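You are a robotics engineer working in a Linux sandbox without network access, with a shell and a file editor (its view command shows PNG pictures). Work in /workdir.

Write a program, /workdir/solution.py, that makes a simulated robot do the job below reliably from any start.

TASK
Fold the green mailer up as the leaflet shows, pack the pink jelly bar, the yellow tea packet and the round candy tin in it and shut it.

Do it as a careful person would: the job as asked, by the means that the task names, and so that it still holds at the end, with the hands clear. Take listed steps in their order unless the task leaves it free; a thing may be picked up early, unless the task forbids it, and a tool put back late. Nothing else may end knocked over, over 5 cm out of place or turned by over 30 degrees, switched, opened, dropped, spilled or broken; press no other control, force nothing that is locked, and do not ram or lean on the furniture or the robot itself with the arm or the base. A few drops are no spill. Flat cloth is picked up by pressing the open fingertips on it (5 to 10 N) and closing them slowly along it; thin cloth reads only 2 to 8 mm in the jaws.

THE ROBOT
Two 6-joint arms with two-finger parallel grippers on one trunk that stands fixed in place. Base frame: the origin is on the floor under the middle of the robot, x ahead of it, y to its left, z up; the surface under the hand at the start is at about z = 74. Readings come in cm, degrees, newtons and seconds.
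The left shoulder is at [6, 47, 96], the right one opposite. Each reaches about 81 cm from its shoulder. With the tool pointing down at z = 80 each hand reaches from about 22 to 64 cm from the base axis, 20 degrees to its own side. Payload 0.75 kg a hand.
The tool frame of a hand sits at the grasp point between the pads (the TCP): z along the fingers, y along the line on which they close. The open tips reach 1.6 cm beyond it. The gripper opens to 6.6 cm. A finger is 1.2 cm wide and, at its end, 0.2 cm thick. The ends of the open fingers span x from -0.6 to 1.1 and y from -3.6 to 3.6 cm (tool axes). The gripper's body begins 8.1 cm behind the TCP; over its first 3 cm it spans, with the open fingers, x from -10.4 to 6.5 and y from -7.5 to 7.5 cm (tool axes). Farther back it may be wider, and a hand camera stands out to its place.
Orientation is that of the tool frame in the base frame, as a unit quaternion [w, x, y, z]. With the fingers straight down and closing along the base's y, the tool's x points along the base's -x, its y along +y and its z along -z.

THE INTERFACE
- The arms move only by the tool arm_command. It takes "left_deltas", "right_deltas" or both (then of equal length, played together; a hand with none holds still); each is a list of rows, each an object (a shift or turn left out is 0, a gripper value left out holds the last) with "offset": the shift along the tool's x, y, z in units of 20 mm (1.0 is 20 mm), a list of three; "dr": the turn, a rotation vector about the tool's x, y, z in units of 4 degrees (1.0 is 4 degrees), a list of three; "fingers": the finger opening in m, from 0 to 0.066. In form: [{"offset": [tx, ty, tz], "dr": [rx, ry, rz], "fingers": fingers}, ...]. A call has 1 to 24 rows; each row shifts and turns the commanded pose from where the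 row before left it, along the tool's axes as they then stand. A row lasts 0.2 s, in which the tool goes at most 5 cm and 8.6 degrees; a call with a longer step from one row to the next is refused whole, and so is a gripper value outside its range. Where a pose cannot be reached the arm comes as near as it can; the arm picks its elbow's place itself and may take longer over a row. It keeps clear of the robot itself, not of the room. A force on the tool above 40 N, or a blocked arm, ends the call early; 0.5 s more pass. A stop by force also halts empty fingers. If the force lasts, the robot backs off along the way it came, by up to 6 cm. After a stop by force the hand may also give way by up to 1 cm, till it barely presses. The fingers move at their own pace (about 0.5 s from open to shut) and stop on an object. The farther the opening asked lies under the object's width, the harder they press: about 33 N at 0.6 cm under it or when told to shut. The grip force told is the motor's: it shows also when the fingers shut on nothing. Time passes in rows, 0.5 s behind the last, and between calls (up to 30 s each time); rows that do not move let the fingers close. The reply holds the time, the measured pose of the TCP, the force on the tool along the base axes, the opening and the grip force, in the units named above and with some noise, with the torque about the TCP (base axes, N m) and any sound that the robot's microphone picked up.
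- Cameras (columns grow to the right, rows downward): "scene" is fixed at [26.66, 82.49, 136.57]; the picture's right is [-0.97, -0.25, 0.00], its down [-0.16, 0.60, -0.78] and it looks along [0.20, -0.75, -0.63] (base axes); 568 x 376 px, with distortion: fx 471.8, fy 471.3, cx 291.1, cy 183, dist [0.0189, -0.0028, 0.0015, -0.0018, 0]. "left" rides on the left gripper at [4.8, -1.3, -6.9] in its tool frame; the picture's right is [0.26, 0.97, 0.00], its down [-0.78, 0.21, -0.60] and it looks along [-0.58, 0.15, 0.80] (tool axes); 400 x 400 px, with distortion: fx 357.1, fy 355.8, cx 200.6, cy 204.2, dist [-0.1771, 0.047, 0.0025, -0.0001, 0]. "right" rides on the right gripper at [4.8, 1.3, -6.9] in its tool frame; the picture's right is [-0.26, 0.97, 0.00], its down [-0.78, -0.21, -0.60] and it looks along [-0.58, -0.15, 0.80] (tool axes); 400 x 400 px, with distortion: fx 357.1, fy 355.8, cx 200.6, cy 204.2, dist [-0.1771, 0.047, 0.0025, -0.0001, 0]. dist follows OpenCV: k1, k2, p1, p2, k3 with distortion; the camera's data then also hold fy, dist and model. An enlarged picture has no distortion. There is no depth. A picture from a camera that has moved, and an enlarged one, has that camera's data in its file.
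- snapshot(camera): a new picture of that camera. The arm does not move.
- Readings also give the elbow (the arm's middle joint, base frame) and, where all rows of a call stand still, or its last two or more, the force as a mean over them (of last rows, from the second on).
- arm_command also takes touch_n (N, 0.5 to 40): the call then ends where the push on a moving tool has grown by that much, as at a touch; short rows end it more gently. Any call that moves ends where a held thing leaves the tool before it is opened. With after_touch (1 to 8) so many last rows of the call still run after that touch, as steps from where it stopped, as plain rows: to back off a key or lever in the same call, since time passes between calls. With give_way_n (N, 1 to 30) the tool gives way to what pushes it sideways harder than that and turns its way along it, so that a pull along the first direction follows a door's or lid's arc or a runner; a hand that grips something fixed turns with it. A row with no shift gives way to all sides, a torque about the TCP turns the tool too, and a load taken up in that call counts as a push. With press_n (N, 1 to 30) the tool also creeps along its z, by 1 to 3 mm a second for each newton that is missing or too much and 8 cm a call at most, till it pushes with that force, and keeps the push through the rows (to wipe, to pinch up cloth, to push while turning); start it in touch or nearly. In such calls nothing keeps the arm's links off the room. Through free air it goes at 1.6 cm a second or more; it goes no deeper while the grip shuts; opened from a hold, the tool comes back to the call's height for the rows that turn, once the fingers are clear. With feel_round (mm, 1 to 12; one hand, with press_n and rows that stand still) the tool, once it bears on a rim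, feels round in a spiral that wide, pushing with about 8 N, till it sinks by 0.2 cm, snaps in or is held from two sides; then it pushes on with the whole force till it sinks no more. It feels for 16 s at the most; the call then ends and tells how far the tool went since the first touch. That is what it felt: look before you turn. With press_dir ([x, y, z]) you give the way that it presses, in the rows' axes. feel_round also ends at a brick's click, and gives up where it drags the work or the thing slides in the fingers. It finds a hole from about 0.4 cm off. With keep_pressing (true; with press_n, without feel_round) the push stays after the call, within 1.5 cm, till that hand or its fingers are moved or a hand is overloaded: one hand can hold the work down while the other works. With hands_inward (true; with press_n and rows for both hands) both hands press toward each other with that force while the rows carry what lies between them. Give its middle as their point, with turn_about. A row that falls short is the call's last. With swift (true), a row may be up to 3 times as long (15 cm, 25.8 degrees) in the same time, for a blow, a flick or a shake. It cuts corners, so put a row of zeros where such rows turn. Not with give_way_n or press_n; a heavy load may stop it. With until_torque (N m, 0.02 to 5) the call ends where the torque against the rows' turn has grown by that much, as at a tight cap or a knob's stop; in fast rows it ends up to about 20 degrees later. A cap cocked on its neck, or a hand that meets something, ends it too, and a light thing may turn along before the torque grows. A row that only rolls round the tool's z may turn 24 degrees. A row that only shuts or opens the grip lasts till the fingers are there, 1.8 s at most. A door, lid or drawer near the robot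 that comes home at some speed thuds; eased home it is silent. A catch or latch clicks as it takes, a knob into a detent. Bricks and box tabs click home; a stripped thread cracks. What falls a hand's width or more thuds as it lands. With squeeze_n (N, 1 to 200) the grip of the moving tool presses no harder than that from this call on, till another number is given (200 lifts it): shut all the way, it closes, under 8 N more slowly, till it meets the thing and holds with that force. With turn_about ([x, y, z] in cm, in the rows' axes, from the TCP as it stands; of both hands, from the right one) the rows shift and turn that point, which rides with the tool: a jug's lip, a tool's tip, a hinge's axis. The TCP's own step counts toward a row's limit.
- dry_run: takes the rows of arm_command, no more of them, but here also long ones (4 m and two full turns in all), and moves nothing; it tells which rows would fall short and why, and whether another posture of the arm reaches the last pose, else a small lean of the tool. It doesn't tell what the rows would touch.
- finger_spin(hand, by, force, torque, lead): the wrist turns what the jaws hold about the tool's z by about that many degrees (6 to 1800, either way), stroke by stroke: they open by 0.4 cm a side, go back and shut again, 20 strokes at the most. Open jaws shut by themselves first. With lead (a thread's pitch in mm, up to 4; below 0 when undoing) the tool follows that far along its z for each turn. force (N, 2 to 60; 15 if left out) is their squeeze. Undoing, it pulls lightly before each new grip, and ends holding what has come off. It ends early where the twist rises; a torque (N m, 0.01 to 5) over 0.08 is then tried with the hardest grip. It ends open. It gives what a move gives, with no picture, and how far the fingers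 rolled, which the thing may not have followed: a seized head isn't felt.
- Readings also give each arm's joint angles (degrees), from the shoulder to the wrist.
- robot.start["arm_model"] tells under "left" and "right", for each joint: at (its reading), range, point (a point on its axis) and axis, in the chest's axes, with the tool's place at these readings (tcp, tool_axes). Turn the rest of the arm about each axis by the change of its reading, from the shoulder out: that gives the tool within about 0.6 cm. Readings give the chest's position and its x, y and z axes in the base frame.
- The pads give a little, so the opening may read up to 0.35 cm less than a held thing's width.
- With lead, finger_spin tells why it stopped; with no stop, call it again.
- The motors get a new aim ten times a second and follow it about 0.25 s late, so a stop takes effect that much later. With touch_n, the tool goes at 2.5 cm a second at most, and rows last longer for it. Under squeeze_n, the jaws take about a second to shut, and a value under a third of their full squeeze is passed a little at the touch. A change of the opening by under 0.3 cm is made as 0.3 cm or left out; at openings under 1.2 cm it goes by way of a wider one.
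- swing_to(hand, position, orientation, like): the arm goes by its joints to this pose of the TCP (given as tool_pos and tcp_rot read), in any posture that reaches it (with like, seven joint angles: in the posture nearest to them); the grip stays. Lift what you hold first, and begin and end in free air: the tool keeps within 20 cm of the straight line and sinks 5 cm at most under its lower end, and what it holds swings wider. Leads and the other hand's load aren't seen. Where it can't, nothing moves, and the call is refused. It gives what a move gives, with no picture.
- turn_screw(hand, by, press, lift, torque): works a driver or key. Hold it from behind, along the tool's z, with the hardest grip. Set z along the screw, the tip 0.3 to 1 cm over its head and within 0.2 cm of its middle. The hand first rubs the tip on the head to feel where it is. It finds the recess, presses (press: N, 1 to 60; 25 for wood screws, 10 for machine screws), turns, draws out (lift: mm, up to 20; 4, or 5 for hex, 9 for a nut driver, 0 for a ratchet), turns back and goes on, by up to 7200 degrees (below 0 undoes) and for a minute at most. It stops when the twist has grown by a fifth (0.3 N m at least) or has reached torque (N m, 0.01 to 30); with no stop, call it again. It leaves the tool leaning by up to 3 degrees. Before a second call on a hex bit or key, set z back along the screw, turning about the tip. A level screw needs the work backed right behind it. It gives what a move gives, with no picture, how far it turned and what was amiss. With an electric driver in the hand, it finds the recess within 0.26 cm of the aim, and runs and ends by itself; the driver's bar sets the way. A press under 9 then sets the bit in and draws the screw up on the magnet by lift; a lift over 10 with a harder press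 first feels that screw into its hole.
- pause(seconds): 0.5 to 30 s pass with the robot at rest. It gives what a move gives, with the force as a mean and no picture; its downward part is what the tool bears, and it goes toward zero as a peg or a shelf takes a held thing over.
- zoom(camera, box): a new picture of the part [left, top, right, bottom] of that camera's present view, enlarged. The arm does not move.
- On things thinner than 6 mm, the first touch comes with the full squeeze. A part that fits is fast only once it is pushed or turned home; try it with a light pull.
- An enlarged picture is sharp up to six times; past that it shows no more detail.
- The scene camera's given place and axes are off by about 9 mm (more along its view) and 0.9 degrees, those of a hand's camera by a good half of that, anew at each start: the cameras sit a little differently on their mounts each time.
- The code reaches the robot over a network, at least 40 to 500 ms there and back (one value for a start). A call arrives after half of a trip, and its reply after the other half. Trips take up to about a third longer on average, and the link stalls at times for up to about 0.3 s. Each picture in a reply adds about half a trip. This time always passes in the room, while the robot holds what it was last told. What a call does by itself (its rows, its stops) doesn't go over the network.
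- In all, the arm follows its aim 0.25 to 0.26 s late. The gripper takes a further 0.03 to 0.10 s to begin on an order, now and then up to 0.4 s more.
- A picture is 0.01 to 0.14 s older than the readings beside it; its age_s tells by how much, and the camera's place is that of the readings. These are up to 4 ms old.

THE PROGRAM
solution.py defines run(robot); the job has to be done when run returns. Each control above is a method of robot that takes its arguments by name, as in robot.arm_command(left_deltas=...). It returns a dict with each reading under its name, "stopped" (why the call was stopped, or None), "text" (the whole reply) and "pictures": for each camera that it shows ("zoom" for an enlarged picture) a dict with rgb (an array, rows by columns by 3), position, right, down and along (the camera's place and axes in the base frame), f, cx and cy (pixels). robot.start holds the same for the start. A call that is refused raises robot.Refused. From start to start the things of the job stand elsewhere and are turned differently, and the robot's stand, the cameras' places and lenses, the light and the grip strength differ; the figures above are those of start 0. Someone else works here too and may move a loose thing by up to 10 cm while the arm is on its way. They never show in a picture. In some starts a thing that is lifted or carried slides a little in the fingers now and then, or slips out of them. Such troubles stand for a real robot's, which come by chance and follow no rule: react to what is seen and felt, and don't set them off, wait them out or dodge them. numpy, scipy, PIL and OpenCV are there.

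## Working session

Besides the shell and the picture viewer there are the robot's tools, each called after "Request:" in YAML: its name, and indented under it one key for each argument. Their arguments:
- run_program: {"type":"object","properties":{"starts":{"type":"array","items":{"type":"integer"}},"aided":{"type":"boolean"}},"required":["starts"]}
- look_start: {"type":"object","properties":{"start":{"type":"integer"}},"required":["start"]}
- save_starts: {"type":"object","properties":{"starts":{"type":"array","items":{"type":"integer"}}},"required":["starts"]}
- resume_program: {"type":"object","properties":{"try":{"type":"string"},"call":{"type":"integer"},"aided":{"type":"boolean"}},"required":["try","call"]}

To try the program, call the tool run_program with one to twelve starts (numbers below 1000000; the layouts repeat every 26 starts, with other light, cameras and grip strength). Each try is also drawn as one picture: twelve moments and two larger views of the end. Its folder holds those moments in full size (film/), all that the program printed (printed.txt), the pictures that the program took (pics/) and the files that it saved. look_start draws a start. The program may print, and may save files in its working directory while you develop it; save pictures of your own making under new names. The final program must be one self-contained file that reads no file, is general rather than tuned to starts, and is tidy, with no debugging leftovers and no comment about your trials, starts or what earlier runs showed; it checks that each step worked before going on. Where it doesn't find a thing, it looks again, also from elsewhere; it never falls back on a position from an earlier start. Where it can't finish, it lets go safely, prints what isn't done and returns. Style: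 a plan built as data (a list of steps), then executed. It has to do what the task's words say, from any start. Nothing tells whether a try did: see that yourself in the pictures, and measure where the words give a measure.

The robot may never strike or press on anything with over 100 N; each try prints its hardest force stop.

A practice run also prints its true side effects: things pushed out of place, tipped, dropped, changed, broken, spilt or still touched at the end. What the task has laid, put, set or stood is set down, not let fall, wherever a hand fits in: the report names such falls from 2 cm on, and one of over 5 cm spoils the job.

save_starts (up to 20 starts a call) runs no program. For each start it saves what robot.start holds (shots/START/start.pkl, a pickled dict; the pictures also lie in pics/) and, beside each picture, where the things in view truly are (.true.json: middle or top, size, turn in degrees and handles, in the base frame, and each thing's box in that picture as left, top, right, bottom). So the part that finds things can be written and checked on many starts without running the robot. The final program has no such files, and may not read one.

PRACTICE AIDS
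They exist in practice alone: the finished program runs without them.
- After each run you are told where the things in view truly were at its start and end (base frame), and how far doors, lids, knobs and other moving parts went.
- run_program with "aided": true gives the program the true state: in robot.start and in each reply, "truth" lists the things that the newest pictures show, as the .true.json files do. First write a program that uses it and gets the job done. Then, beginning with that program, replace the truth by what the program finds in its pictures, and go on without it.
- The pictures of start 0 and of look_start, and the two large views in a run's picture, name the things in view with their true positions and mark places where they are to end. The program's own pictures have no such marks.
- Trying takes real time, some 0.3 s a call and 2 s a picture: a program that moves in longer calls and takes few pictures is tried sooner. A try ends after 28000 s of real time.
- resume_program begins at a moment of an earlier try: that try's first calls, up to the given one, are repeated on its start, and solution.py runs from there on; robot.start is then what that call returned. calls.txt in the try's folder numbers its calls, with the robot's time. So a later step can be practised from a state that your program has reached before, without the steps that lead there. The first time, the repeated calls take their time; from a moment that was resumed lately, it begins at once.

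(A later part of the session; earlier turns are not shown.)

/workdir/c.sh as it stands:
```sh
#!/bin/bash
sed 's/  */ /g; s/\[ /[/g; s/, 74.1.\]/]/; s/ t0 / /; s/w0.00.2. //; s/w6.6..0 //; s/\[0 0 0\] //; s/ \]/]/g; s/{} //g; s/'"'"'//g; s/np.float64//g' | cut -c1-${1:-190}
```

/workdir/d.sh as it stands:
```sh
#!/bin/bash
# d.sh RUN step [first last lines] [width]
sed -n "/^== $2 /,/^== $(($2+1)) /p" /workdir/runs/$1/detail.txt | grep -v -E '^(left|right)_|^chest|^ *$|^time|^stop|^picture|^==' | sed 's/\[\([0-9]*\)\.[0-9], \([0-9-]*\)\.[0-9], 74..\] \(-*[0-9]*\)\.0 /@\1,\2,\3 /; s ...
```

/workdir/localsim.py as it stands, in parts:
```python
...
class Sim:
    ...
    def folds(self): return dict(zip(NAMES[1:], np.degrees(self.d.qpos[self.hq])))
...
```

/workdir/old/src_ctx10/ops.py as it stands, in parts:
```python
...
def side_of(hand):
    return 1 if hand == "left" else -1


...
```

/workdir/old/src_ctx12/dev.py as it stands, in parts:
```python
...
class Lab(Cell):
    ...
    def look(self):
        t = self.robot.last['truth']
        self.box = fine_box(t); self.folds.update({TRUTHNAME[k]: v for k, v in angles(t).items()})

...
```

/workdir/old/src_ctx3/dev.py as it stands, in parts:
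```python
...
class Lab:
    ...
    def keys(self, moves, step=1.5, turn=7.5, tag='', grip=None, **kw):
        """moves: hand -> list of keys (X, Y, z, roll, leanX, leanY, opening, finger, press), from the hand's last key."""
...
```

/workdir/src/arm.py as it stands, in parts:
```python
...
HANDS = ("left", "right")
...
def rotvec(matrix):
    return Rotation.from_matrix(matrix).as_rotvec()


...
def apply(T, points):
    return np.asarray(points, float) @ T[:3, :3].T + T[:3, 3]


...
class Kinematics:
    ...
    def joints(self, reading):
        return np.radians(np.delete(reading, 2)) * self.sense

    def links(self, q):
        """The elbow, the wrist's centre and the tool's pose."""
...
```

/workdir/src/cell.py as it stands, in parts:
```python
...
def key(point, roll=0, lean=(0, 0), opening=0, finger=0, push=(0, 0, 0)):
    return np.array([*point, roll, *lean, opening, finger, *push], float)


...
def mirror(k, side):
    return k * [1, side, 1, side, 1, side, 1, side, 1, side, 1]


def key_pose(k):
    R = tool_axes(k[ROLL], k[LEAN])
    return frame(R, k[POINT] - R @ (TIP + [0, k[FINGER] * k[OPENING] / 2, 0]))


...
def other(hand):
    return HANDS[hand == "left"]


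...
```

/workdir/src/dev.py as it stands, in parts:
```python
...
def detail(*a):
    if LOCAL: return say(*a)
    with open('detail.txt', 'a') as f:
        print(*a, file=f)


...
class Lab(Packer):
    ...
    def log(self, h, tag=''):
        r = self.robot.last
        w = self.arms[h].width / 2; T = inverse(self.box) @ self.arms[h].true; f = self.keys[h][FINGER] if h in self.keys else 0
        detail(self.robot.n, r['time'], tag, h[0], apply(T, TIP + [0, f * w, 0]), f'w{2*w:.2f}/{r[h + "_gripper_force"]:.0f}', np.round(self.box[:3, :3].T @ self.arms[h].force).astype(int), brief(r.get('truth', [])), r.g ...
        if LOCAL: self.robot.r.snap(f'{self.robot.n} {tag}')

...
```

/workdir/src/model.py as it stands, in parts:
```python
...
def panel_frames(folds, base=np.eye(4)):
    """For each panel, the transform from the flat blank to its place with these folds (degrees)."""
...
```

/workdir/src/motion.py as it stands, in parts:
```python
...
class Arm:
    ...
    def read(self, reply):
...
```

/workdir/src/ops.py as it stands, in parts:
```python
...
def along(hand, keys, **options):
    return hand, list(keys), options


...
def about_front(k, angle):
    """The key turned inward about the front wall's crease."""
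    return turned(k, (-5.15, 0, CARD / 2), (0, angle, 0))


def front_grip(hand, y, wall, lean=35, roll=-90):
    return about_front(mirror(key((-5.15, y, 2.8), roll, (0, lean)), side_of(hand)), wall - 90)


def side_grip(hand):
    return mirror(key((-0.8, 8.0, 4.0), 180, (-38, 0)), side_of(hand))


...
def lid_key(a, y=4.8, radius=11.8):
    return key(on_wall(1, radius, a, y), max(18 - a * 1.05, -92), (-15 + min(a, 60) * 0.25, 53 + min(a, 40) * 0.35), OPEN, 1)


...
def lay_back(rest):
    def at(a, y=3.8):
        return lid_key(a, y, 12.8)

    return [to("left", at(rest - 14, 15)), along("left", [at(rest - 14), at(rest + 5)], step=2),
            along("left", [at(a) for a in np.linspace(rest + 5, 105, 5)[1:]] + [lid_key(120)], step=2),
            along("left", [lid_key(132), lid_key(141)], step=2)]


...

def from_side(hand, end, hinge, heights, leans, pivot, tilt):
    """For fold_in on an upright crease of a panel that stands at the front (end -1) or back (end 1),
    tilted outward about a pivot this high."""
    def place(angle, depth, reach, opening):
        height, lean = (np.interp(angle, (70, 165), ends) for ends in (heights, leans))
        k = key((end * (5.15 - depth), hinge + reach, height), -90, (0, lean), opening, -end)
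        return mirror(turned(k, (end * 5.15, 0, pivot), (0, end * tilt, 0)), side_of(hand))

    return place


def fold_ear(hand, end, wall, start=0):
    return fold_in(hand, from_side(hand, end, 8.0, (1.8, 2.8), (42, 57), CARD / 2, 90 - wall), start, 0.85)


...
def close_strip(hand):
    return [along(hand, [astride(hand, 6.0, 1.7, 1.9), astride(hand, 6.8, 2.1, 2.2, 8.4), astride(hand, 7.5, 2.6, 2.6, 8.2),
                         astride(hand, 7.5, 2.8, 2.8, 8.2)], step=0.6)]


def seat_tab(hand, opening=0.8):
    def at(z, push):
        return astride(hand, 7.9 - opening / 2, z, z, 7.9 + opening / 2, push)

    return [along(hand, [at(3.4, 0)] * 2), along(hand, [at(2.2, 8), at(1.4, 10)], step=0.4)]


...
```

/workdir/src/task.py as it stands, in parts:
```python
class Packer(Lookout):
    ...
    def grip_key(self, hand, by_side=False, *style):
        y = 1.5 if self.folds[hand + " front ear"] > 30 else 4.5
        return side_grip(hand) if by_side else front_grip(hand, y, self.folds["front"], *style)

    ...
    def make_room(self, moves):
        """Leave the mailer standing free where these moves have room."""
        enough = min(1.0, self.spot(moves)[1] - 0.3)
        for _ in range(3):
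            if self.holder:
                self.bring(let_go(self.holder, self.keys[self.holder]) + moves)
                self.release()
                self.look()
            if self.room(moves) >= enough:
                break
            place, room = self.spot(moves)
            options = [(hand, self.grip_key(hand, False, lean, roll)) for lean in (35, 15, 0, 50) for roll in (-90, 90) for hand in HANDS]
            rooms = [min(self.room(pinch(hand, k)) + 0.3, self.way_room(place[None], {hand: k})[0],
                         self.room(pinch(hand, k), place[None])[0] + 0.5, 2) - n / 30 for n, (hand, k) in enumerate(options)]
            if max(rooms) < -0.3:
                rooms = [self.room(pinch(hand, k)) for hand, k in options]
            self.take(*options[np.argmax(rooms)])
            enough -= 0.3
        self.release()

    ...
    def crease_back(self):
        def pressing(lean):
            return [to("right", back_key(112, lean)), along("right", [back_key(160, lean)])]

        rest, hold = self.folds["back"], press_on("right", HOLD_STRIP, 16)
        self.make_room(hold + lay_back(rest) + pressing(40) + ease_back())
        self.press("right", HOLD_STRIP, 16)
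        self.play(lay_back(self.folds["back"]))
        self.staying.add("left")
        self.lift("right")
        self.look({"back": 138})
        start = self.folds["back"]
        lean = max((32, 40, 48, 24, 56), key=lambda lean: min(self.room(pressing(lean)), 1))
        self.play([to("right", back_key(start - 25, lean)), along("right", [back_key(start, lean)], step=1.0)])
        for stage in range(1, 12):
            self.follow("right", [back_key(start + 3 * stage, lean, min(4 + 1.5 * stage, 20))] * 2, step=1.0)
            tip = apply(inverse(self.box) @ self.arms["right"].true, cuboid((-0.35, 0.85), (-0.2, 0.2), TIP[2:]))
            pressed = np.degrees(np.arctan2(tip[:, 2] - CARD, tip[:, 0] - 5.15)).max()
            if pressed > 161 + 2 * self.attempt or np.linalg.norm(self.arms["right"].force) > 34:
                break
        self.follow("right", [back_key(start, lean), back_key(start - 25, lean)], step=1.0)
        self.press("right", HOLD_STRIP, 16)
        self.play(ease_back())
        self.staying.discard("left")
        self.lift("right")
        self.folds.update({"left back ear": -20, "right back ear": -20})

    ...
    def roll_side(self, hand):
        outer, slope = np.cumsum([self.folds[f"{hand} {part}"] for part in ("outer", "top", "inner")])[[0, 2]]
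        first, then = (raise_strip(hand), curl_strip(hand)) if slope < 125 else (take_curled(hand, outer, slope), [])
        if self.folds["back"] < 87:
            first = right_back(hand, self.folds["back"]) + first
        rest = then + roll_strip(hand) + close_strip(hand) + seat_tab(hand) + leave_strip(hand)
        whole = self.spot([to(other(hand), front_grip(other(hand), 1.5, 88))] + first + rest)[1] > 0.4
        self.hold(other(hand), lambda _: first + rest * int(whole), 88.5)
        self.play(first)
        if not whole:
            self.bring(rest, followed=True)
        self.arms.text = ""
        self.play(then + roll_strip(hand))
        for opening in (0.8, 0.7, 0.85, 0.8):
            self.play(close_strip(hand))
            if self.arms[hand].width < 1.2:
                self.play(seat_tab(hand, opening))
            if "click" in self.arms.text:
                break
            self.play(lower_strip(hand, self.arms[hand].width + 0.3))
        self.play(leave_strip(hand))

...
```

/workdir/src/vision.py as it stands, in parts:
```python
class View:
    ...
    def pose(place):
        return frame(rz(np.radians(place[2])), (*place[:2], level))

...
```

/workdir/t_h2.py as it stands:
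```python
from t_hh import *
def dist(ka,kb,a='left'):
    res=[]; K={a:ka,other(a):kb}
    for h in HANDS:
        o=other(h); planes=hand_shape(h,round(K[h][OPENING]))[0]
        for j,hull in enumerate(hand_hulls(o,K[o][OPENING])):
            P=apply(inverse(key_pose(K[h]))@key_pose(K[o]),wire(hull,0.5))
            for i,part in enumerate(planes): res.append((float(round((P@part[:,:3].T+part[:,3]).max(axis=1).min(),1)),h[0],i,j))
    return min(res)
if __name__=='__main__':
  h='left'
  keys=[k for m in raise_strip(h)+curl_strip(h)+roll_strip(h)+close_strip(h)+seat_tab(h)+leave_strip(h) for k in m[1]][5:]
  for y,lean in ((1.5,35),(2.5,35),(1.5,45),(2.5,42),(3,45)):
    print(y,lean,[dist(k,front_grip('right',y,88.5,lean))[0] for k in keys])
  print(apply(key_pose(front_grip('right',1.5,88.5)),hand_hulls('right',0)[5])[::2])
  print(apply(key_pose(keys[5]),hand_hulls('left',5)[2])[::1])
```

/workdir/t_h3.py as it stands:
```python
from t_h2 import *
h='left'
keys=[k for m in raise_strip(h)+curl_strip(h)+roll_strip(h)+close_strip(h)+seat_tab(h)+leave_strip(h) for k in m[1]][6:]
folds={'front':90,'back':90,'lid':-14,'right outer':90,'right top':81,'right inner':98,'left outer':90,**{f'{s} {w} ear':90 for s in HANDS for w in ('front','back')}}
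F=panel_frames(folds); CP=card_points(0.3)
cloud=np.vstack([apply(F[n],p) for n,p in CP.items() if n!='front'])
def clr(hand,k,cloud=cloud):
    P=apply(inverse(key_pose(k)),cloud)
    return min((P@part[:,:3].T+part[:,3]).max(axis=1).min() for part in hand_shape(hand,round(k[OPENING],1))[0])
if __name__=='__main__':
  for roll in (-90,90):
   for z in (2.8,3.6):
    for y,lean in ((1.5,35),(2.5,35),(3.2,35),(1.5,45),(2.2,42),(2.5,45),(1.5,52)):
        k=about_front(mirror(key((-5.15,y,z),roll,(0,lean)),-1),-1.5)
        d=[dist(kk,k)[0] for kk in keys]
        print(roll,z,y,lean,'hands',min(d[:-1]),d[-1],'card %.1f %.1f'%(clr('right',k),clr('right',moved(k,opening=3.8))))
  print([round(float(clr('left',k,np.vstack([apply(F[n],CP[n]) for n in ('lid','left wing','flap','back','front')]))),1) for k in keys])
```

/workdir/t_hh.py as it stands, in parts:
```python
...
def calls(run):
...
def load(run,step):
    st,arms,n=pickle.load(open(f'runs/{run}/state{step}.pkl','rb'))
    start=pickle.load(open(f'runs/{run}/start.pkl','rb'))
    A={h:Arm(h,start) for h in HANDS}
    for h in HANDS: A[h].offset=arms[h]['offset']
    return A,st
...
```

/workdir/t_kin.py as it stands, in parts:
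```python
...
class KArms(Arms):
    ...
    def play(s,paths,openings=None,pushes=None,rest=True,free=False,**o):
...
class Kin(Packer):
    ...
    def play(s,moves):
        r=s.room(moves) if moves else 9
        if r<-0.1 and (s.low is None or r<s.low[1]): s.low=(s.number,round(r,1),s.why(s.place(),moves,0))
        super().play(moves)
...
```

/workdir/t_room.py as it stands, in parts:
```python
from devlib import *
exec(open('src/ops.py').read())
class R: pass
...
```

```bash
cd /workdir; python t_hh.py 062_start21 304 306 307 | cut -c1-50,70-200; grep -A14 "^--- 306" runs/062_start21/text.txt | grep "right_joint"; grep -A14 "^--- 297" runs/062_start9/text.txt | grep "right_joint"; sed -n 66,128p src/arm.py
cat > t_fr.py <<'E'
from t_hh import *
import glob
rows=[]
for run in sorted(glob.glob('runs/062*')):
    run=run[5:]; A,st=load(run,1); C=calls(run)
    for n,c in C.items():
        for h in HANDS:
            if h+'_deltas' in c['head'] and h+'_force' in c:
                q=A[h].kin.joints(c[h+'_joint angles'])
                rows.append((*np.degrees(q),np.linalg.norm(c[h+'_force']),'stopped' in c['head']))
R=np.array(rows)
for lo,hi in ((0,35),(35,45),(45,55),(55,65),(65,80),(80,100),(100,150)):
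    m=(R[:,2]>=lo)&(R[:,2]<hi)
    if m.any(): print('q3',lo,hi,m.sum(),np.percentile(R[m,6],[50,90,98]),R[m,7].sum())
E
python t_fr.py
```

```text
304 [(0.8, 'l', 5, 2), (1.0, 'r', 2, 5), (1.9, 'r', 0.7] [-11.2, -21.0, 4.8] [-0.08, 0.06, 0.03] [40.3, 28.2, 0.0, 117.2, 73.6, 26.8, -114.9]
306 [(2.5, 'r', 2, 0), (2.7, 'r', 3, 5), (2.9, 'l', 1.9] [15.6, 28.7, -12.3] [-0.18, -0.28, 0.05] [39.8, 28.2, 0.0, 117.2, 74.0, 27.0, -115.5]
307 [(2.4, 'r', 2, 0), (2.7, 'r', 3, 5), (2.9, 'l', 1.6] [-13.5, -22.5, -1.9] [-0.21, -0.46, 0.14] [39.9, 28.2, 0.0, 117.1, 73.7, 27.1, -115.5]
    """Distance (cm) and angle (degrees) between two poses."""
    cosine = (np.trace(A[:3, :3].T @ B[:3, :3]) - 1) / 2
    return np.linalg.norm(A[:3, 3] - B[:3, 3]), np.degrees(np.arccos(np.clip(cosine, -1, 1)))


class Kinematics:
    """One arm's joints (radians), in the sense of the right arm; the left arm is its mirror image."""

    FLANGE = ry(np.pi / 2)
    STIFFNESS = np.array([150, 265, 227, 30, 37, 10.4])

    def __init__(self, hand, start):
        model = start["arm_model"][hand]
        points = np.array(model["point"])
        self.sense = np.array([-1, 1, 1, -1, 1, -1] if hand == "left" else [1] * 6)
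        self.shoulder = points[1] + np.round(start["chest position"], 1)
        upper = points[3] - points[1]
        self.upper = np.linalg.norm(upper)
        self.kink = np.arctan2(np.hypot(*upper[:2]), upper[2]) - np.radians(model["at"][1])
        self.fore = np.linalg.norm(points[5] - points[3])
        self.wrist = np.linalg.norm(np.array(model["tcp"]) - points[5])
        self.limits = np.radians(np.delete(model["range"], 2, axis=0))

    def joints(self, reading):
        return np.radians(np.delete(reading, 2)) * self.sense

    def links(self, q):
        """The elbow, the wrist's centre and the tool's pose."""
        base = rz(q[0])
        elbow = self.shoulder + base @ ry(q[1] + self.kink) @ UP * self.upper
        fore = base @ ry(q[1] + q[2] - np.pi / 2)
        wrist = elbow + fore[:, 0] * self.fore
        hand = fore @ rx(q[3]) @ ry(q[4]) @ rx(q[5])
        return elbow, wrist, frame(hand @ self.FLANGE, wrist + hand[:, 0] * self.wrist)

    def pose(self, q):
        return self.links(q)[2]

    def give(self, q, point, force):
        """How far the soft joints' aims must lie ahead for the tool to push with this force at this point."""
        local = apply(inverse(self.pose(q)), point)
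        levers = np.array([apply(self.pose(q + 1e-4 * step), local) - point for step in np.eye(6)]) / 1e-4
        return levers @ force / 100 / self.STIFFNESS

    def solve_all(self, poses):
        """For tool poses (elbow up, wrist bent down): the joints, and how far (cm) each is within reach."""
        w = poses[..., :3, 3] - poses[..., :3, 2] * self.wrist - self.shoulder
        spare = self.upper + self.fore - np.linalg.norm(w, axis=-1)
        reach = np.clip(self.upper + self.fore - spare, 15, self.upper + self.fore - 1e-6)
        inner = np.arccos((self.upper ** 2 + reach ** 2 - self.fore ** 2) / (2 * self.upper * reach))
        q0 = np.arctan2(w[..., 1], w[..., 0])
        q1 = np.arctan2(np.hypot(w[..., 0], w[..., 1]), w[..., 2]) - inner - self.kink
        q2 = np.arccos((reach ** 2 - self.upper ** 2 - self.fore ** 2) / (2 * self.upper * self.fore)) + self.kink
        c0, s0, c, s = np.cos(q0), np.sin(q0), np.sin(q1 + q2), -np.cos(q1 + q2)
        fore = np.stack([c0 * c, s0 * c, -s, -s0, c0, 0 * c, c0 * s, s0 * s, c], axis=-1).reshape(*q0.shape, 3, 3)
        M = fore @ poses[..., :3, :3] @ self.FLANGE.T
        return np.stack([q0, q1, q2, np.arctan2(M[..., 1, 0], -M[..., 2, 0]), np.arccos(np.clip(M[..., 0, 0], -1, 1)),
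                         np.arctan2(M[..., 0, 1], M[..., 0, 2])], axis=-1), spare

    def solve(self, pose):
        """The joints for one pose, or None out of reach."""
        q, spare = self.solve_all(pose)
        return q if spare > 0.05 else None
q3 0 35 10 [20.4 25.4 25.8] 0.0
q3 35 45 24 [10.2 28.3 33.5] 4.0
q3 45 55 130 [17.3 28.7 34.9] 2.0
q3 55 65 324 [15.1 25.1 30. ] 10.0
q3 65 80 497 [13.  23.7 28.9] 10.0
q3 80 100 626 [10.9 19.  22.4] 1.0
q3 100 150 777 [ 7.8 15.6 18.2] 1.0
```

```bash
cd /workdir; cat > t_fr.py <<'E'
from t_hh import *
import glob
def jac(kin,q):
    T=kin.pose(q); J=np.zeros((6,6))
    for j in range(6):
        U=kin.pose(q+1e-5*np.eye(6)[j]); J[:3,j]=(U[:3,3]-T[:3,3])/1e-5/100; J[3:,j]=rotvec(U[:3,:3]@T[:3,:3].T)/1e-5
    return J
rows=[]
for run in sorted(glob.glob('runs/062*')):
    run=run[5:]; A,st=load(run,1); C=calls(run); last={}
    for n,c in C.items():
        for h in HANDS:
            if h+'_force' not in c: continue
            q=A[h].kin.joints(c[h+'_joint angles'])
            if h+'_deltas' in c['head']:
                J=jac(A[h].kin,q); w=np.r_[c[h+'_force'],c[h+'_wrist_torque']]
                reach=np.hypot(*(A[h].kin.links(q)[1]-A[h].kin.shoulder)[:2])
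                rows.append((*np.degrees(q),reach,*(J.T@w),np.linalg.norm(w[:3]),int(run.split('t')[-1])))
                if 'stopped' in c['head'] and h in c['head'].split('stopped')[1][:30]: print(run,n,h,np.degrees(q).round(),round(reach))
R=np.array(rows)
for lo,hi in ((20,35),(35,45),(45,52),(52,62)):
    m=(R[:,6]>=lo)&(R[:,6]<hi); print(lo,hi,m.sum(),np.percentile(R[m,7:13],7,axis=0).round(2).tolist(),np.percentile(R[m,7:13],93,axis=0).round(2).tolist())
for s in np.unique(R[:,-1]):
    m=(R[:,6]>=45)&(R[:,-1]==s); print(s,np.percentile(np.abs(R[m,7:10]),80,axis=0))
E
python t_fr.py
```

```text
062_start0 304 right [  64.   63.   40.   -1.   79. -103.] 59
062_start0 374 left [-43.  42.  73.   6.  58. 126.] 52
062_start0 392 left [-43.  43.  72.   6.  58. 127.] 52
062_start0 410 left [-44.  44.  69.   7.  60. 127.] 53
062_start0 411 left [-44.  44.  69.   6.  65. 127.] 53
062_start0 429 left [-43.  46.  65.   6.  62. 125.] 54
062_start0 430 left [-43.  46.  65.   6.  65. 125.] 54
062_start0 431 left [-43.  46.  62.   6.  70. 125.] 54
062_start0 432 left [-44.  40.  73.   6.  63. 124.] 51
062_start0 450 left [-44.  46.  66.   7.  62. 124.] 54
062_start0 451 left [-44.  46.  66.   6.  65. 124.] 53
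062_start0 469 left [-43.  48.  61.   6.  64. 120.] 55
062_start0 470 left [-43.  47.  62.   6.  68. 119.] 54
062_start1 368 right [  55.   64.   39.  -10.   78. -117.] 59
062_start10 245 left [ -7.  30. 126. -75.  45. 152.] 33
062_start21 305 right [  59.   62.   42.   -5.   77. -106.] 58
062_start21 307 right [  58.   56.   54.   -3.   70. -105.] 56
062_start21 403 left [-48.  46.  65.  -3.  60. 114.] 54
062_start6 307 right [  63.   62.   43.   -7.   77. -111.] 58
062_start6 360 left [-46.  46.  66.   3.  62. 113.] 53
062_start6 378 left [-46.  47.  63.   3.  64. 115.] 54
062_start6 379 left [-46.  47.  62.   3.  69. 115.] 54
062_start6 397 left [-46.  50.  58.   3.  66. 113.] 55
062_start6 398 left [-46.  49.  58.   3.  72. 113.] 55
062_start6 416 left [-46.  50.  57.   3.  67. 114.] 56
062_start6 417 left [-46.  50.  56.   3.  74. 114.] 56
062_start9 298 right [  59.   57.   52.   -2.   73. -130.] 57
20 35 447 [-0.78, -2.24, -3.3, -0.87, -2.12, -0.08] [1.25, 2.52, 2.74, 0.51, 1.03, 0.09]
35 45 621 [-1.11, -7.41, -4.96, -0.8, -2.66, -0.07] [1.58, 2.92, 3.54, 0.71, 1.96, 0.1]
45 52 695 [-1.62, -3.69, -4.69, -0.85, -3.33, -0.08] [2.1, 3.32, 4.29, 0.7, 3.12, 0.09]
52 62 603 [-2.61, -11.02, -8.14, -0.52, -4.14, -0.1] [2.99, 4.22, 5.48, 1.23, 4.23, 0.16]
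0.0 [1.7 4.  4.5]
1.0 [1.7 3.1 4.8]
3.0 [1.7 3.6 5. ]
4.0 [1.8 3.  4.9]
6.0 [1.3 3.6 4.4]
9.0 [2.1 3.5 5.2]
10.0 [2.  4.1 5.5]
21.0 [2.2 3.6 5.1]
```

```bash
cd /workdir; ./d.sh 062_start10 4 | cut -c1-150 | tail -14;  ./d.sh 062_start10 5 | cut -c1-170 | head -30
```

```text
200 go r [1.11 -4.8 3.1] [10 9 13] @34,14,-101 bw=145 fw=67 lfe=-1 llw=11 l=2 rbe=-17 rfe=-1 
201 go r [1. -4.81 2.94] [6 4 16] @34,14,-101 bw=147 fw=67 lfe=-1 llw=11 l=2 rbe=-22 rfe=-1 
202 go r [0.92 -4.8 2.83] [5 1 17] @34,14,-101 bw=148 fw=67 lfe=-1 llw=11 l=2 rbe=-26 rfe=-1 
203 go r [0.83 -4.81 2.71] [1 -6 20] @34,14,-101 bw=150 fw=67 lfe=-1 llw=11 rbe=-30 rfe=-1 
204 go r [0.73 -4.8 2.58] [11 12 22] @34,14,-101 bw=151 fw=67 lfe=-1 llw=11 l=-3 rbe=-36 rfe=-1 
205 go r [0.66 -4.8 2.45] [2 0 20] @34,14,-101 bw=153 fw=67 lfe=-1 llw=11 l=-5 rbe=-43 rfe=-1 
206 go r [0.53 -4.82 2.18] [9 12 22] @34,14,-101 bw=156 fw=67 lfe=-1 llw=11 l=-9 rbe=-54 rfe=-1 tf=-1 
207 go r [0.39 -4.88 1.9] [9 7 30] @34,14,-101 bw=159 fw=67 lfe=-1 llw=11 l=-13 rbe=-68 rfe=-1 tf=-2 
208 go r [3.34 -4.51 4.31] [-11 -20 3] @34,14,-101 bw=144 fw=67 lfe=-1 llw=11 l=1 rbe=-33 tf=-1 
209 to r [0.06 -15.41 2.93] [-4 -8 3] @34,14,-101 bw=143 fw=67 lfe=-1 llw=11 l=1 rbe=-33 rfe=-1 tf=-1 
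210 go r [0.03 -15.72 0.61] [0 -1 17] @34,14,-101 bw=144 fw=67 lfe=-1 llw=11 l=2 rbe=-33 rfe=-1 tf=-1 
211 go l [8.66 14.95 11.4] w6.58/0 [-11 -2 4] @34,14,-101 bw=93 fw=67 lbe=-33 llw=11 rbe=-33 rfe=-1 
212 go r [-0.19 -15.4 2.59] [4 11 -11] @34,14,-101 bw=93 fw=67 lbe=-33 llw=11 rbe=-33 rfe=-1 
217 LOOK lr m0 [34.2 14.8 -10.6] f=68 b=92 lbe=-25 lw=13 rbe=-33 miss [-0.13 0.1] 0.4 true 
220 to l [-7.4 8.68 5.93] w3.77/0 [-3 -2 7] @34,14,-101 bw=94 fw=67 lbe=-33 lfe=-1 llw=11 l=1 rfe=-1 tf=-1 
221 go l [-5.79 4.42 2.68] w0.18/33 [-1 1 -1] @34,14,-101 bw=92 fw=67 lbe=-33 lfe=-1 llw=11 rfe=-1 
223 LOOK r m0 [34.4 14.7 -10.8] f=67 b=91 lbe=-25 lw=12 rbe=-33 miss [-0.1 0.18] 0.2 true lbe=-33
drag [34.43 14.74 -10.85] -> [40. 16.5 -6.]
224 dragged l [-6.03 4.38 2.67] w0.18/33 [-4 0 4] @40,16,-96 bw=91 fw=67 lbe=-33 lfe=-1 llw=11 rfe=-1 
225 go l [-7.34 8.59 5.77] w3.38/0 [9 -2 -12] @40,16,-96 bw=91 fw=67 lbe=-33 lfe=-1 llw=11 rfe=-1 tf=-1 
231 LOOK lr m0 [40.2 16.3 -6.] f=68 b=90 lbe=-34 lw=11 rbe=-34 miss [-0.14 0.07] -0.0 true 
232 to r [-7.74 -7.57 7.08] w3.80/0 [2 7 2] @40,16,-96 bw=91 fw=67 lfe=-1 rbe=-33 rfe=-1 tf=-1 
233 go r [-6.07 -4.52 2.57] w0.18/33 [-5 -17 3] @40,16,-96 bw=91 fw=68 lfe=-1 rbe=-33 rfe=-1 
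235 LOOK l m0 [40.2 16.2 -6.3] f=69 b=90 lbe=-35 lw=10 rbe=-34 miss [-0.12 -0.09] 0.1 true 
236 go r [-5.26 -4.33 2.9] w0.18/33 [-1 -4 3] @40,16,-96 t1 bw=89 fw=86 lfe=-1 rbe=-33 rfe=-1 
237 to l [10.15 9.84 1.57] [-1 0 0] @40,16,-96 t1 bw=89 fw=86 lbe=-33 llw=11 rbe=-33 rfe=-1 
238 go l [3.29 11.28 2.04] w4.44/0 [20 12 -6] @40,16,-95 t1 bw=105 fw=88 lbe=22 llw=11 low=-4 lwt=3 rfe=-1 row=1 
239 go l [4.37 8.96 2.51] w3.08/0 [-2 14 6] @40,16,-96 t1 bw=105 fw=88 lbe=24 llw=11 low=-4 lwt=3 rfe=-1 row=1 
240 go l [5.73 7.8 2.56] w0.83/0 [-9 19 10] @40,15,-101 t2 bw=107 fw=88 lbe=27 lfe=-1 liw=1 llw=11 low=-6 lwt=5 rfe=-1 rlw=-3 row=2 
241 go l [1.26 10.52 2.87] w5.98/0 [15 -1 -1] @38,17,-86 t2 bw=109 fw=86 lbe=9 llw=11 low=-2 lwt=1 l=-2 rlw=-2 row=3 
243 to l [-6.44 13.22 2.14] [11 4 2] @35,20,-65 t3 bw=120 fw=74 lbe=-3 liw=1 llw=11 low=3 lwt=1 l=-5 rfe=-10 rlw=-1 
244 go l [-0.83 12.2 2.35] w4.37/0 [-1 31 15] @36,19,-66 bw=123 fw=78 lbe=2 llw=11 lwt=1 l=-11 rfe=-12 rlw=-2 
245 STOP stopped in row 4 (left hand): the force on the tool passed its limit at 40 N (the readings are from after the stop); the commanded pose is no
ht_elbow: [19.19, -22.71, 108.99]
left joints allow a turn about the tools z of: [20.0, -320.0]
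TROUBLE Stopped(stopped in row 4 (left hand): the force on the tool passed its limit at 40 N (the readings are from after the stop); the commanded pos
254 LOOK lr m270 [40.2 16.2 -6.3] f=87 b=90 lbe=-35 lw=10 rbe=-34 miss [8.13 -15.59] -15.3 true lbe=9 b=80 f=67
259 LOOK lr m224 [40.2 16.2 -6.3] f=87 b=90 lbe=-35 lw=10 rbe=-34 miss [7.42 -11.56] 0.6 true lbe=7 b=80 f=67
264 LOOK lr m182 [40.2 16.2 -6.3] f=87 b=90 lbe=-35 lw=10 rbe=-34 miss [8.95 -19.42] -14.8 true lbe=7 b=80 f=67
TROUBLE Trouble(the mailer is not seen well)
269 LOOK lr m263 [40.2 16.2 -6.3] f=87 b=90 lbe=-35 lw=10 rbe=-34 miss [7.4 -15.74] -17.7 true lbe=7 b=80 f=67
274 LOOK lr m232 [40.2 16.2 -6.3] f=87 b=90 lbe=-35 lw=10 rbe=-34 miss [7.42 -11.45] 1.0 true lbe=7 b=80 f=67
279 LOOK lr m183 [40.2 16.2 -6.3] f=87 b=90 lbe=-35 lw=10 rbe=-34 miss [8.85 -19.28] -14.9 true lbe=7 b=80 f=67
TROUBLE Trouble(the mailer is not seen well)
```

View /workdir/runs/062_start10/film.png

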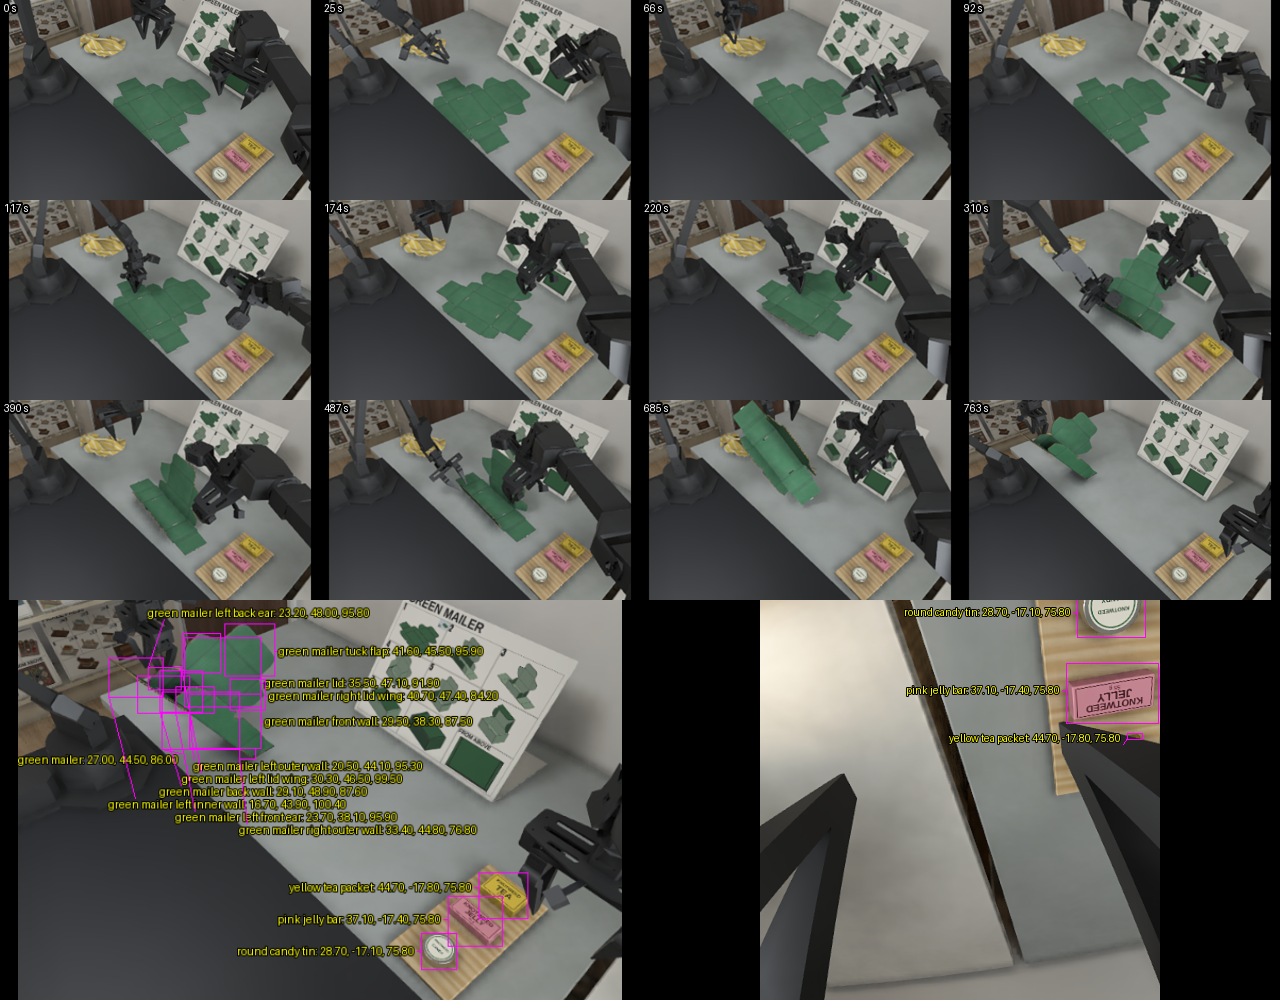

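```bash
cd /workdir; cat > t_ear.py <<'E'
import re,glob,sys
def val(l,k):
    m=re.search(r' '+k+r'=(-?\d+)',l); return int(m.group(1)) if m else None
for d in sorted(glob.glob('runs/06[12]*')):
    t=open(d+'/detail.txt').read(); out=[]
    for step,h in ((5,'l'),(6,'r')):
        m=re.search(rf'== {step} .*?(== {step+1} |\Z)',t,re.S)
        if not m: continue
        L=m.group(0).split('\n')
        for i,l in enumerate(L):
            a=re.search(rf' to {h} \[\s*(\d+\.\d*)\s',l)
            if a and 6<float(a.group(1))<12:
                out.append(f"{h}: {val(l,'bw')}/{val(l,h+'be')} > "+' '.join(f"{val(x,'bw')}/{val(x,h+'be')}" for x in L[i+1:i+5]))
    m=re.search(r'== 4 .*?(== 5 |\Z)',t,re.S)
    mx=[max(int(x) for x in re.findall(r' bw=(\d+)',p) or [0]) for p in m.group(0).split('TROUBLE')] if m else []
    print(d[5:].replace('_start','/'),mx,' | '.join(out))
E
python t_ear.py; ./d.sh 062_start10 4 | cut -c1-110 | sed -n 9,22p
```

```text
061/0 [160] l: 90/-34 > 90/-34 79/-34 83/-34 78/-29 | r: 80/-26 > 89/57 83/117 78/167 78/88
061/1 [] 
061/14 [160] l: 89/-32 > 93/59 85/114 91/168 88/88 | r: 86/-32 > 93/57 84/117 85/168 84/88
061/17 [138, 138, 138, 138, 0] 
061/21 [152] l: 85/-16 > 93/59 82/112 88/169 85/90 | r: 82/-16 > 92/52 81/112 79/165 78/90
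061/22 [154] l: 88/-24 > 94/55 84/111 89/167 89/92 | r: 85/-24 > 93/58 82/118 83/168 83/92
061/3 [157] 
061/4 [154] 
061/6 [154] l: 86/-22 > 93/61 82/118 86/170 84/92 | r: 83/-22 > 91/58 82/117 82/167 82/91
061/7 [159] l: 91/-32 > 95/54 85/114 91/169 88/92 | r: 86/-32 > 92/58 84/117 84/165 83/89
062/0 [157] l: 89/-29 > 94/64 85/118 89/169 88/91 | r: 85/-29 > 92/62 83/117 83/168 83/92
062/1 [155] l: 87/-24 > 93/61 82/111 88/166 85/87 | r: 83/-24 > 92/73 83/116 86/169 86/92
062/10 [138, 159] l: 89/-33 > 105/22 105/24 107/27 109/9
062/21 [138, 153] l: 85/-20 > 94/60 81/114 87/169 82/88 | r: 82/-20 > 92/62 81/117 80/168 80/88
062/3 [] 
062/4 [137, 152] l: 85/-17 > 93/61 80/113 84/167 82/90 | r: 82/-17 > 92/64 79/118 80/170 80/89
062/6 [152] l: 86/-18 > 94/62 80/118 85/169 82/92 | r: 81/-18 > 93/55 83/107 83/163 81/85
062/9 [152] l: 86/-18 > 93/61 83/107 90/167 85/87 | r: 83/-18 > 93/62 82/111 78/164 78/90
154 go r [0.14 -15.73 0.63] [8 7 16] @38,15,-90 bw=39 fw=68 rfe=-1 
155 to l [16.71 15.1 5.76] w6.58/0 [-11 -1 3] @38,15,-90 bw=39 fw=67 llw=11 rfe=-1 
156 go l [14.24 3.79 8.79] [13 -5 -10] @38,15,-90 t2 bw=49 llw=12 rfe=-1 riw=1 
157 go l [-0.39 4.58 10.68] [3 -3 5] @38,15,-90 bw=116 fw=68 lfe=-1 llw=11 l=5 rfe=-1 
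158 go l [-3.42 4.7 7.88] w6.60/1 [4 0 7] @38,15,-90 bw=135 fw=68 lfe=-1 llw=11 l=10 rfe=-1 
159 go r [0.02 -15.62 2.57] [10 11 -10] @38,15,-90 bw=137 fw=68 lfe=-1 llw=11 l=10 rbe=-3 rfe=-1 
162 LOOK r m0 [38. 15.1 0.2] f=68 b=140 l=8 fl=-5 lw=9 rbe=-3 miss [-0.02 0.23] -0.2 true fl=3 lbe=-4
163 to r [3.14 -4.65 4.12] [-7 -7 0] @38,15,-90 t1 bw=138 fw=68 lfe=-1 llw=11 l=10 rbe=-4 rfe=-1 
164 go r [1.88 -4.63 3.17] [20 21 -8] @37,14,-91 bw=138 fw=68 lfe=-1 llw=11 l=7 rbe=-4 rfe=-1 
165 go r [0.62 -5.01 1.73] [-2 -3 6] @35,14,-99 bw=134 fw=67 lfe=-1 llw=11 l=3 rbe=-2 
166 go r [3. -4.64 4.45] [-20 -20 5] @34,14,-100 bw=134 fw=67 lbe=-1 lfe=-1 llw=11 l=3 rbe=-1 
167 to r [0.14 -15.45 2.85] [-9 -9 4] @34,14,-100 bw=134 fw=67 lfe=-1 llw=11 l=3 rbe=-1 
168 go r [-0.05 -15.69 0.57] [-2 1 15] @34,14,-100 bw=135 fw=67 lbe=-1 lfe=-1 llw=11 l=3 rbe=-1 
169 go l [8.39 14.89 11.27] w6.58/0 [-7 -1 2] @34,14,-100 bw=80 fw=67 lbe=-1 llw=11 rbe=-1 rfe=-1 
```

```bash
cd /workdir; cat > t_cb.py <<'E'
import re,glob,sys
def val(l,k):
    m=re.search(r' '+k+r'=(-?\d+)',l); return int(m.group(1)) if m else None
def pos(l):
    m=re.search(r'\[(\d+\.\d), (-?\d+\.\d), 7',l); return float(m.group(1)) if m else 0
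for d in sorted(sum((glob.glob(f'runs/{r}*') for r in sys.argv[1:]),[])):
    t=open(d+'/detail.txt').read(); out=[]
    m=re.search(rf'== 4 .*?(== 5 |\Z)',t,re.S)
    if not m: continue
    L=m.group(0).split('\n')
    for i,l in enumerate(L):
        a=re.search(rf' to r \[\s*(\d+\.\d*)\s+-4',l)
        if a:
            j=[k for k in range(i) if ' go l' in L[k]][-1]
            out.append(f"lay{val(L[j],'bw')} x{pos(L[j])} "+' '.join(f"{val(x,'bw')}({pos(x)-pos(L[j]):.1f})" for x in L[i:i+4]))
    print(d[5:].replace('_start','/'),' | '.join(out))
E
python t_cb.py 061 062
```

```text
061/0 lay136 x39.9 138(-0.1) 138(-0.3) 139(-0.9) 142(-0.9)
061/14 lay136 x37.5 137(0.0) 138(-0.3) 140(-0.8) 142(-0.8)
061/17 
061/21 lay136 x39.3 138(0.0) 138(-0.5) 140(-1.0) 142(-1.0)
061/22 lay137 x39.6 138(0.0) 138(-0.3) 141(-0.8) 143(-0.8)
061/3 lay136 x38.8 138(0.0) 138(-0.6) 140(-0.9) 142(-1.0)
061/4 lay137 x39.1 138(-0.1) 138(-0.3) 140(-1.0) 142(-1.0)
061/6 lay136 x39.7 138(-0.1) 138(-0.3) 140(-0.7) 143(-0.7)
061/7 lay136 x41.0 139(-0.1) 139(-0.1) 142(-0.6) 144(-0.7)
062/0 lay137 x37.1 138(0.0) 139(-0.4) 141(-0.8) 143(-0.9)
062/1 lay136 x40.3 138(-0.1) 138(-0.7) 141(-1.0) 143(-1.0)
062/10 lay135 x38.1 138(-0.1) 138(-0.6) 134(-3.0) 134(-3.2) | lay136 x34.8 139(0.0) 139(0.0) 141(-0.4) 143(-0.4)
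062/21 lay136 x40.1 138(-0.1) 138(-0.7) 133(-3.2) 133(-3.3) | lay136 x36.7 138(0.0) 138(-0.5) 139(-1.1) 141(-1.1)
062/4 lay136 x35.1 135(-1.4) 135(-1.9) 127(-4.2) 122(-5.0) | lay137 x38.3 138(-0.1) 138(-0.5) 141(-1.0) 142(-1.0)
062/6 lay136 x37.6 137(0.0) 137(-0.9) 140(-1.3) 143(-1.3)
062/9 lay136 x33.1 138(-0.1) 138(-0.6) 139(-1.2) 140(-1.2)
```

```bash
cd /workdir; cat > t_h4.py <<'E'
from t_h3 import *
fixed=np.vstack([apply(F[n],CP[n]) for n in ('lid','left wing','flap','back')])
F0=panel_frames({**folds,'lid':0,'back':92}); fixed0=np.vstack([apply(F0[n],CP[n]) for n in ('lid','left wing','flap','back')])
for dx,dl in ((0,0),(0.3,0),(0,2),(0.3,2)):
    ks=[k+np.r_[dx,0,0,0,dl,np.zeros(6)] for k in keys]
    print('dx',dx,dl,'lid',[round(float(min(clr('left',k,f) for k in ks)),1) for f in (fixed,fixed0)])
    for z,y,lean in ((3.7,1.2,45),(3.9,1.5,46),(4.0,1.0,50),(4.0,2.0,44)):
        k=about_front(mirror(key((-5.15,y,z),-90,(0,lean)),-1),-1.5)
        d=[dist(kk,k)[0] for kk in ks]
        print('  ',z,y,lean,'hands',min(d[:-1]),d[-1],'card %.1f'%(clr('right',k)))
E
python t_h4.py
```

```text
dx 0 0 lid [1.0, -0.1]
   3.7 1.2 45 hands 1.2 0.9 card 0.8
   3.9 1.5 46 hands 1.5 1.3 card 0.7
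   4.0 1.0 50 hands 1.4 1.7 card 0.6
   4.0 2.0 44 hands 1.5 1.4 card 0.8
dx 0.3 0 lid [0.7, -0.4]
   3.7 1.2 45 hands 1.3 1.0 card 0.8
   3.9 1.5 46 hands 1.5 1.3 card 0.7
   4.0 1.0 50 hands 1.4 1.7 card 0.6
   4.0 2.0 44 hands 1.6 1.4 card 0.8
dx 0 2 lid [0.7, -0.4]
   3.7 1.2 45 hands 1.3 1.0 card 0.8
   3.9 1.5 46 hands 1.5 1.4 card 0.7
   4.0 1.0 50 hands 1.4 1.7 card 0.6
   4.0 2.0 44 hands 1.6 1.4 card 0.8
dx 0.3 2 lid [0.5, -0.7]
   3.7 1.2 45 hands 1.3 1.3 card 0.8
   3.9 1.5 46 hands 1.5 1.4 card 0.7
   4.0 1.0 50 hands 1.4 1.7 card 0.6
   4.0 2.0 44 hands 1.7 1.4 card 0.8
```

```bash
cd /workdir; python - <<'E'
s=open('src/ops.py').read()
s=s.replace('''def front_grip(hand, y, wall, lean=35, roll=-90):
    return about_front(mirror(key((-5.15, y, 2.8), roll, (0, lean)), side_of(hand)), wall - 90)''','''def front_grip(hand, ear_in, wall, steeper=0, roll=-90):
    """A pinch on the front wall; once the ear on the hand's side is folded in, it is over that ear."""
    y, z, lean = (2.0, 4.0, 44) if ear_in else (4.5, 2.8, 35)
    return about_front(mirror(key((-5.15, y, z), roll, (0, lean - steeper)), side_of(hand)), wall - 90)''')
s=s.replace('''along("left", [lid_key(132), lid_key(141)], step=2)]''','''along("left", [lid_key(132), lid_key(141, radius=10.8), lid_key(149, radius=10)], step=2)]''')
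s=s.replace('''def from_side(hand, end, hinge, heights, leans, pivot, tilt):
    """For fold_in on an upright crease of a panel that stands at the front (end -1) or back (end 1),
    tilted outward about a pivot this high."""
    def place(angle, depth, reach, opening):
        height, lean = (np.interp(angle, (70, 165), ends) for ends in (heights, leans))
        k = key((end * (5.15 - depth), hinge + reach, height), -90, (0, lean), opening, -end)''','''def from_side(hand, end, hinge, heights, leans, pivot, tilt, tip_first=0):
    """For fold_in on an upright crease of a panel that stands at the front (end -1) or back (end 1),
    tilted outward about a pivot this high."""
    def place(angle, depth, reach, opening):
        height, lean = (np.interp(angle, (70, 165), ends) for ends in (heights, leans))
        trail = end * np.interp(angle, (-35, 0, 28, 60), (0, tip_first, tip_first, 0))
        k = key((end * (5.15 - depth), hinge + reach, height), -90, (trail, lean), opening, -end)''')
s=s.replace('''CARD / 2, 90 - wall), start, 0.85)''','''CARD / 2, 90 - wall, 14 * (end > 0)), start, 0.85)''')
open('src/ops.py','w').write(s)
s=open('src/task.py').read()
s=s.replace('''        y = 1.5 if self.folds[hand + " front ear"] > 30 else 4.5
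        return side_grip(hand) if by_side else front_grip(hand, y, self.folds["front"], *style)''','''        return side_grip(hand) if by_side else front_grip(hand, self.folds[hand + " front ear"] > 30, self.folds["front"], *style)''')
s=s.replace("self.grip_key(hand, False, lean, roll)) for lean in (35, 15, 0, 50) for roll","self.grip_key(hand, False, steeper, roll)) for steeper in (0, 20, 38, -8) for roll")
s=s.replace("front_grip(other(hand), 1.5, 88)","front_grip(other(hand), True, 88)")
s=s.replace('self.look({"back": 138})','self.look({"back": 145})').replace("pressed > 161 + 2 * self.attempt","pressed > 157 + 2 * self.attempt")
s=s.replace('''            self.play(close_strip(hand))
            if self.arms[hand].width < 1.2:
                self.play(seat_tab(hand, opening))
''','''            with suppress(Stopped):
                self.play(close_strip(hand))
                if self.arms[hand].width < 1.2:
                    self.play(seat_tab(hand, opening))
''')
open('src/task.py','w').write(s)
s=open('src/dev.py').read()
s=s.replace("f'w{2*w:.2f}/","f'lag{np.linalg.norm(T[:3, 3] - key_pose(self.keys[h])[:3, 3]):.1f}', f'w{2*w:.2f}/")
open('src/dev.py','w').write(s)
E
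grep -n "front_grip" src/*.py | cut -c1-120; cat c.sh; sed -n 1,60p t_kin.py | cut -c1-220
```

```text
src/ops.py:63:def front_grip(hand, ear_in, wall, steeper=0, roll=-90):
src/task.py:22:        return side_grip(hand) if by_side else front_grip(hand, self.folds[hand + " front ear"] > 30, sel
src/task.py:221:        whole = self.spot([to(other(hand), front_grip(other(hand), True, 88))] + first + rest)[1] > 0.4
#!/bin/bash
sed 's/  */ /g; s/\[ /[/g; s/, 74.1.\]/]/; s/ t0 / /; s/w0.00.2. //; s/w6.6..0 //; s/\[0 0 0\] //; s/ \]/]/g; s/{} //g; s/'"'"'//g; s/np.float64//g' | cut -c1-${1:-190}
"""Kinematic dry run of the whole plan: python t_kin.py [layouts...]"""
import sys,pickle,time,os
from devlib import *
import devlib as D
from t_b import things
KNOWN=pickle.load(open('known.pkl','rb')) if os.path.exists('known.pkl') else {}
class Stub:
    class Refused(Exception): pass
    def __init__(s,lay): s.start=pickle.load(open(f'shots/{lay}/start.pkl','rb'))
    def pause(s,seconds): return None
class KArms(Arms):
    def take(s,r): pass
    def settle(s,hand): pass
    def play(s,paths,openings=None,pushes=None,rest=True,free=False,**o):
        n=max(map(len,paths.values())); s.c.sim+=0.2*n+0.9+0.6*rest; s.text+='click'
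        for k in range(n):
            for h,path in paths.items():
                a=s.arm[h]; q=a.solve(path[min(k,len(path)-1)])
                if q is None: raise Trouble(f'{h} does not reach')
                d=np.degrees(q); g=list(np.atleast_1d((openings or {}).get(h,a.opening))); w=g[min(k,len(g)-1)]
                if not off_body(h,a.kin.pose(q),w): raise Trouble(f'{h} keep-out')
                if d[1]>70 or abs(d[3])>175 or abs(d[5])>175 or d[4]>126: raise Stopped(f'{h} limit {d.round()}')
                if np.abs(d-np.degrees(a.q))[[3,5]].max()>(200 if free else 50) or (d[4]<5 and not free): raise Stopped(f'{h} singular {d.round()}')
                a.q=q; a.pose=a.kin.pose(q); a.opening=w; a.width=max(w,s.c.held if h=='right' else 0)
            if k%2==0 or k==n-1:
                l=s.arm['left']; dist=s.c.hand_gap()
                if dist<s.c.near[0]: s.c.near=(dist,s.c.number)
class Kin(Packer):
    def __init__(s,lay,rng):
        super().__init__(Stub(lay)); s.arms=KArms(s.robot); s.arms.c=s; s.lay=lay; s.sim=100; s.near=(9,0); s.notes=[]; s.held=0; s.rng=rng; s.number=0
    def hand_gap(s):
        best=9
        for h in HANDS:
            a=s.arms[h]; loc=apply(inverse(a.true),s.arm_points(other(h))); loc=loc[(np.abs(loc-[-2.5,0,-9])<[13,11,14]).all(axis=1)]
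            if len(loc): best=min(best,*[(loc@p[:,:3].T+p[:,3]).max(axis=1).min() for p in hand_shape(h,round(a.opening))[0]])
        return best
    def explore(s):
        s.T=t=things(s.lay); m=t['green mailer']; b=t.get('preserves board') or t['pink jelly bar']
        s.box=standing((*m['centre'][:2],m['yaw']+90)); x=s.card_points()[:,0]
        s.board=standing((*b['centre'][:2],b['yaw'])); s.table_x,s.leaflet_x=KNOWN.get(s.lay,(x.min(),max(59,x.max())))
        for h in HANDS: s.arms[h].offset=np.radians(s.rng.normal(0,1,6)*[.7,.2,.3,2.5,.7,2.5])
        s.things['board']=apply(s.board,slab(BOARD))
        for h in HANDS: s.reach(h,s.tour(h,11)[-1],OPEN)
    def shot(s,h): s.sim+=.3
    def estimate(s,views,expected): s.folds|=expected; return 0
    def seen_inside(s,name,level): s.turn_to('right',s.box[:3,3],FROM_ABOVE); return True
    def check_grip(s): pass
    def check_held(s,name): pass
    def note(s,view,name,near,span):
        t=s.T.get(ITEMNAME[name])
        if t is None: t={'centre':s.board[:3,3]+[0,0,1.8],'yaw':0}
        s.items[name]=frame(rz(np.radians(t['yaw'])),(*t['centre'][:2],t['centre'][2]-0.9)); s.things[name]=apply(s.items[name],slab(ITEMS[name])); return True
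    def drag(s,place,*a):
        super().drag(place,*a); s.notes.append(f'{s.number}d' if s.holder else f's{len(a[0])}')
        if not s.holder: s.box=standing(s.place()+s.rng.normal(0,1,3)*[.3,.3,2])
    def spot(s,moves,*a):
        p,r=super().spot(moves,*a); s.last_room=r
        return p,r
    why=Lab.why
    def play(s,moves):
```

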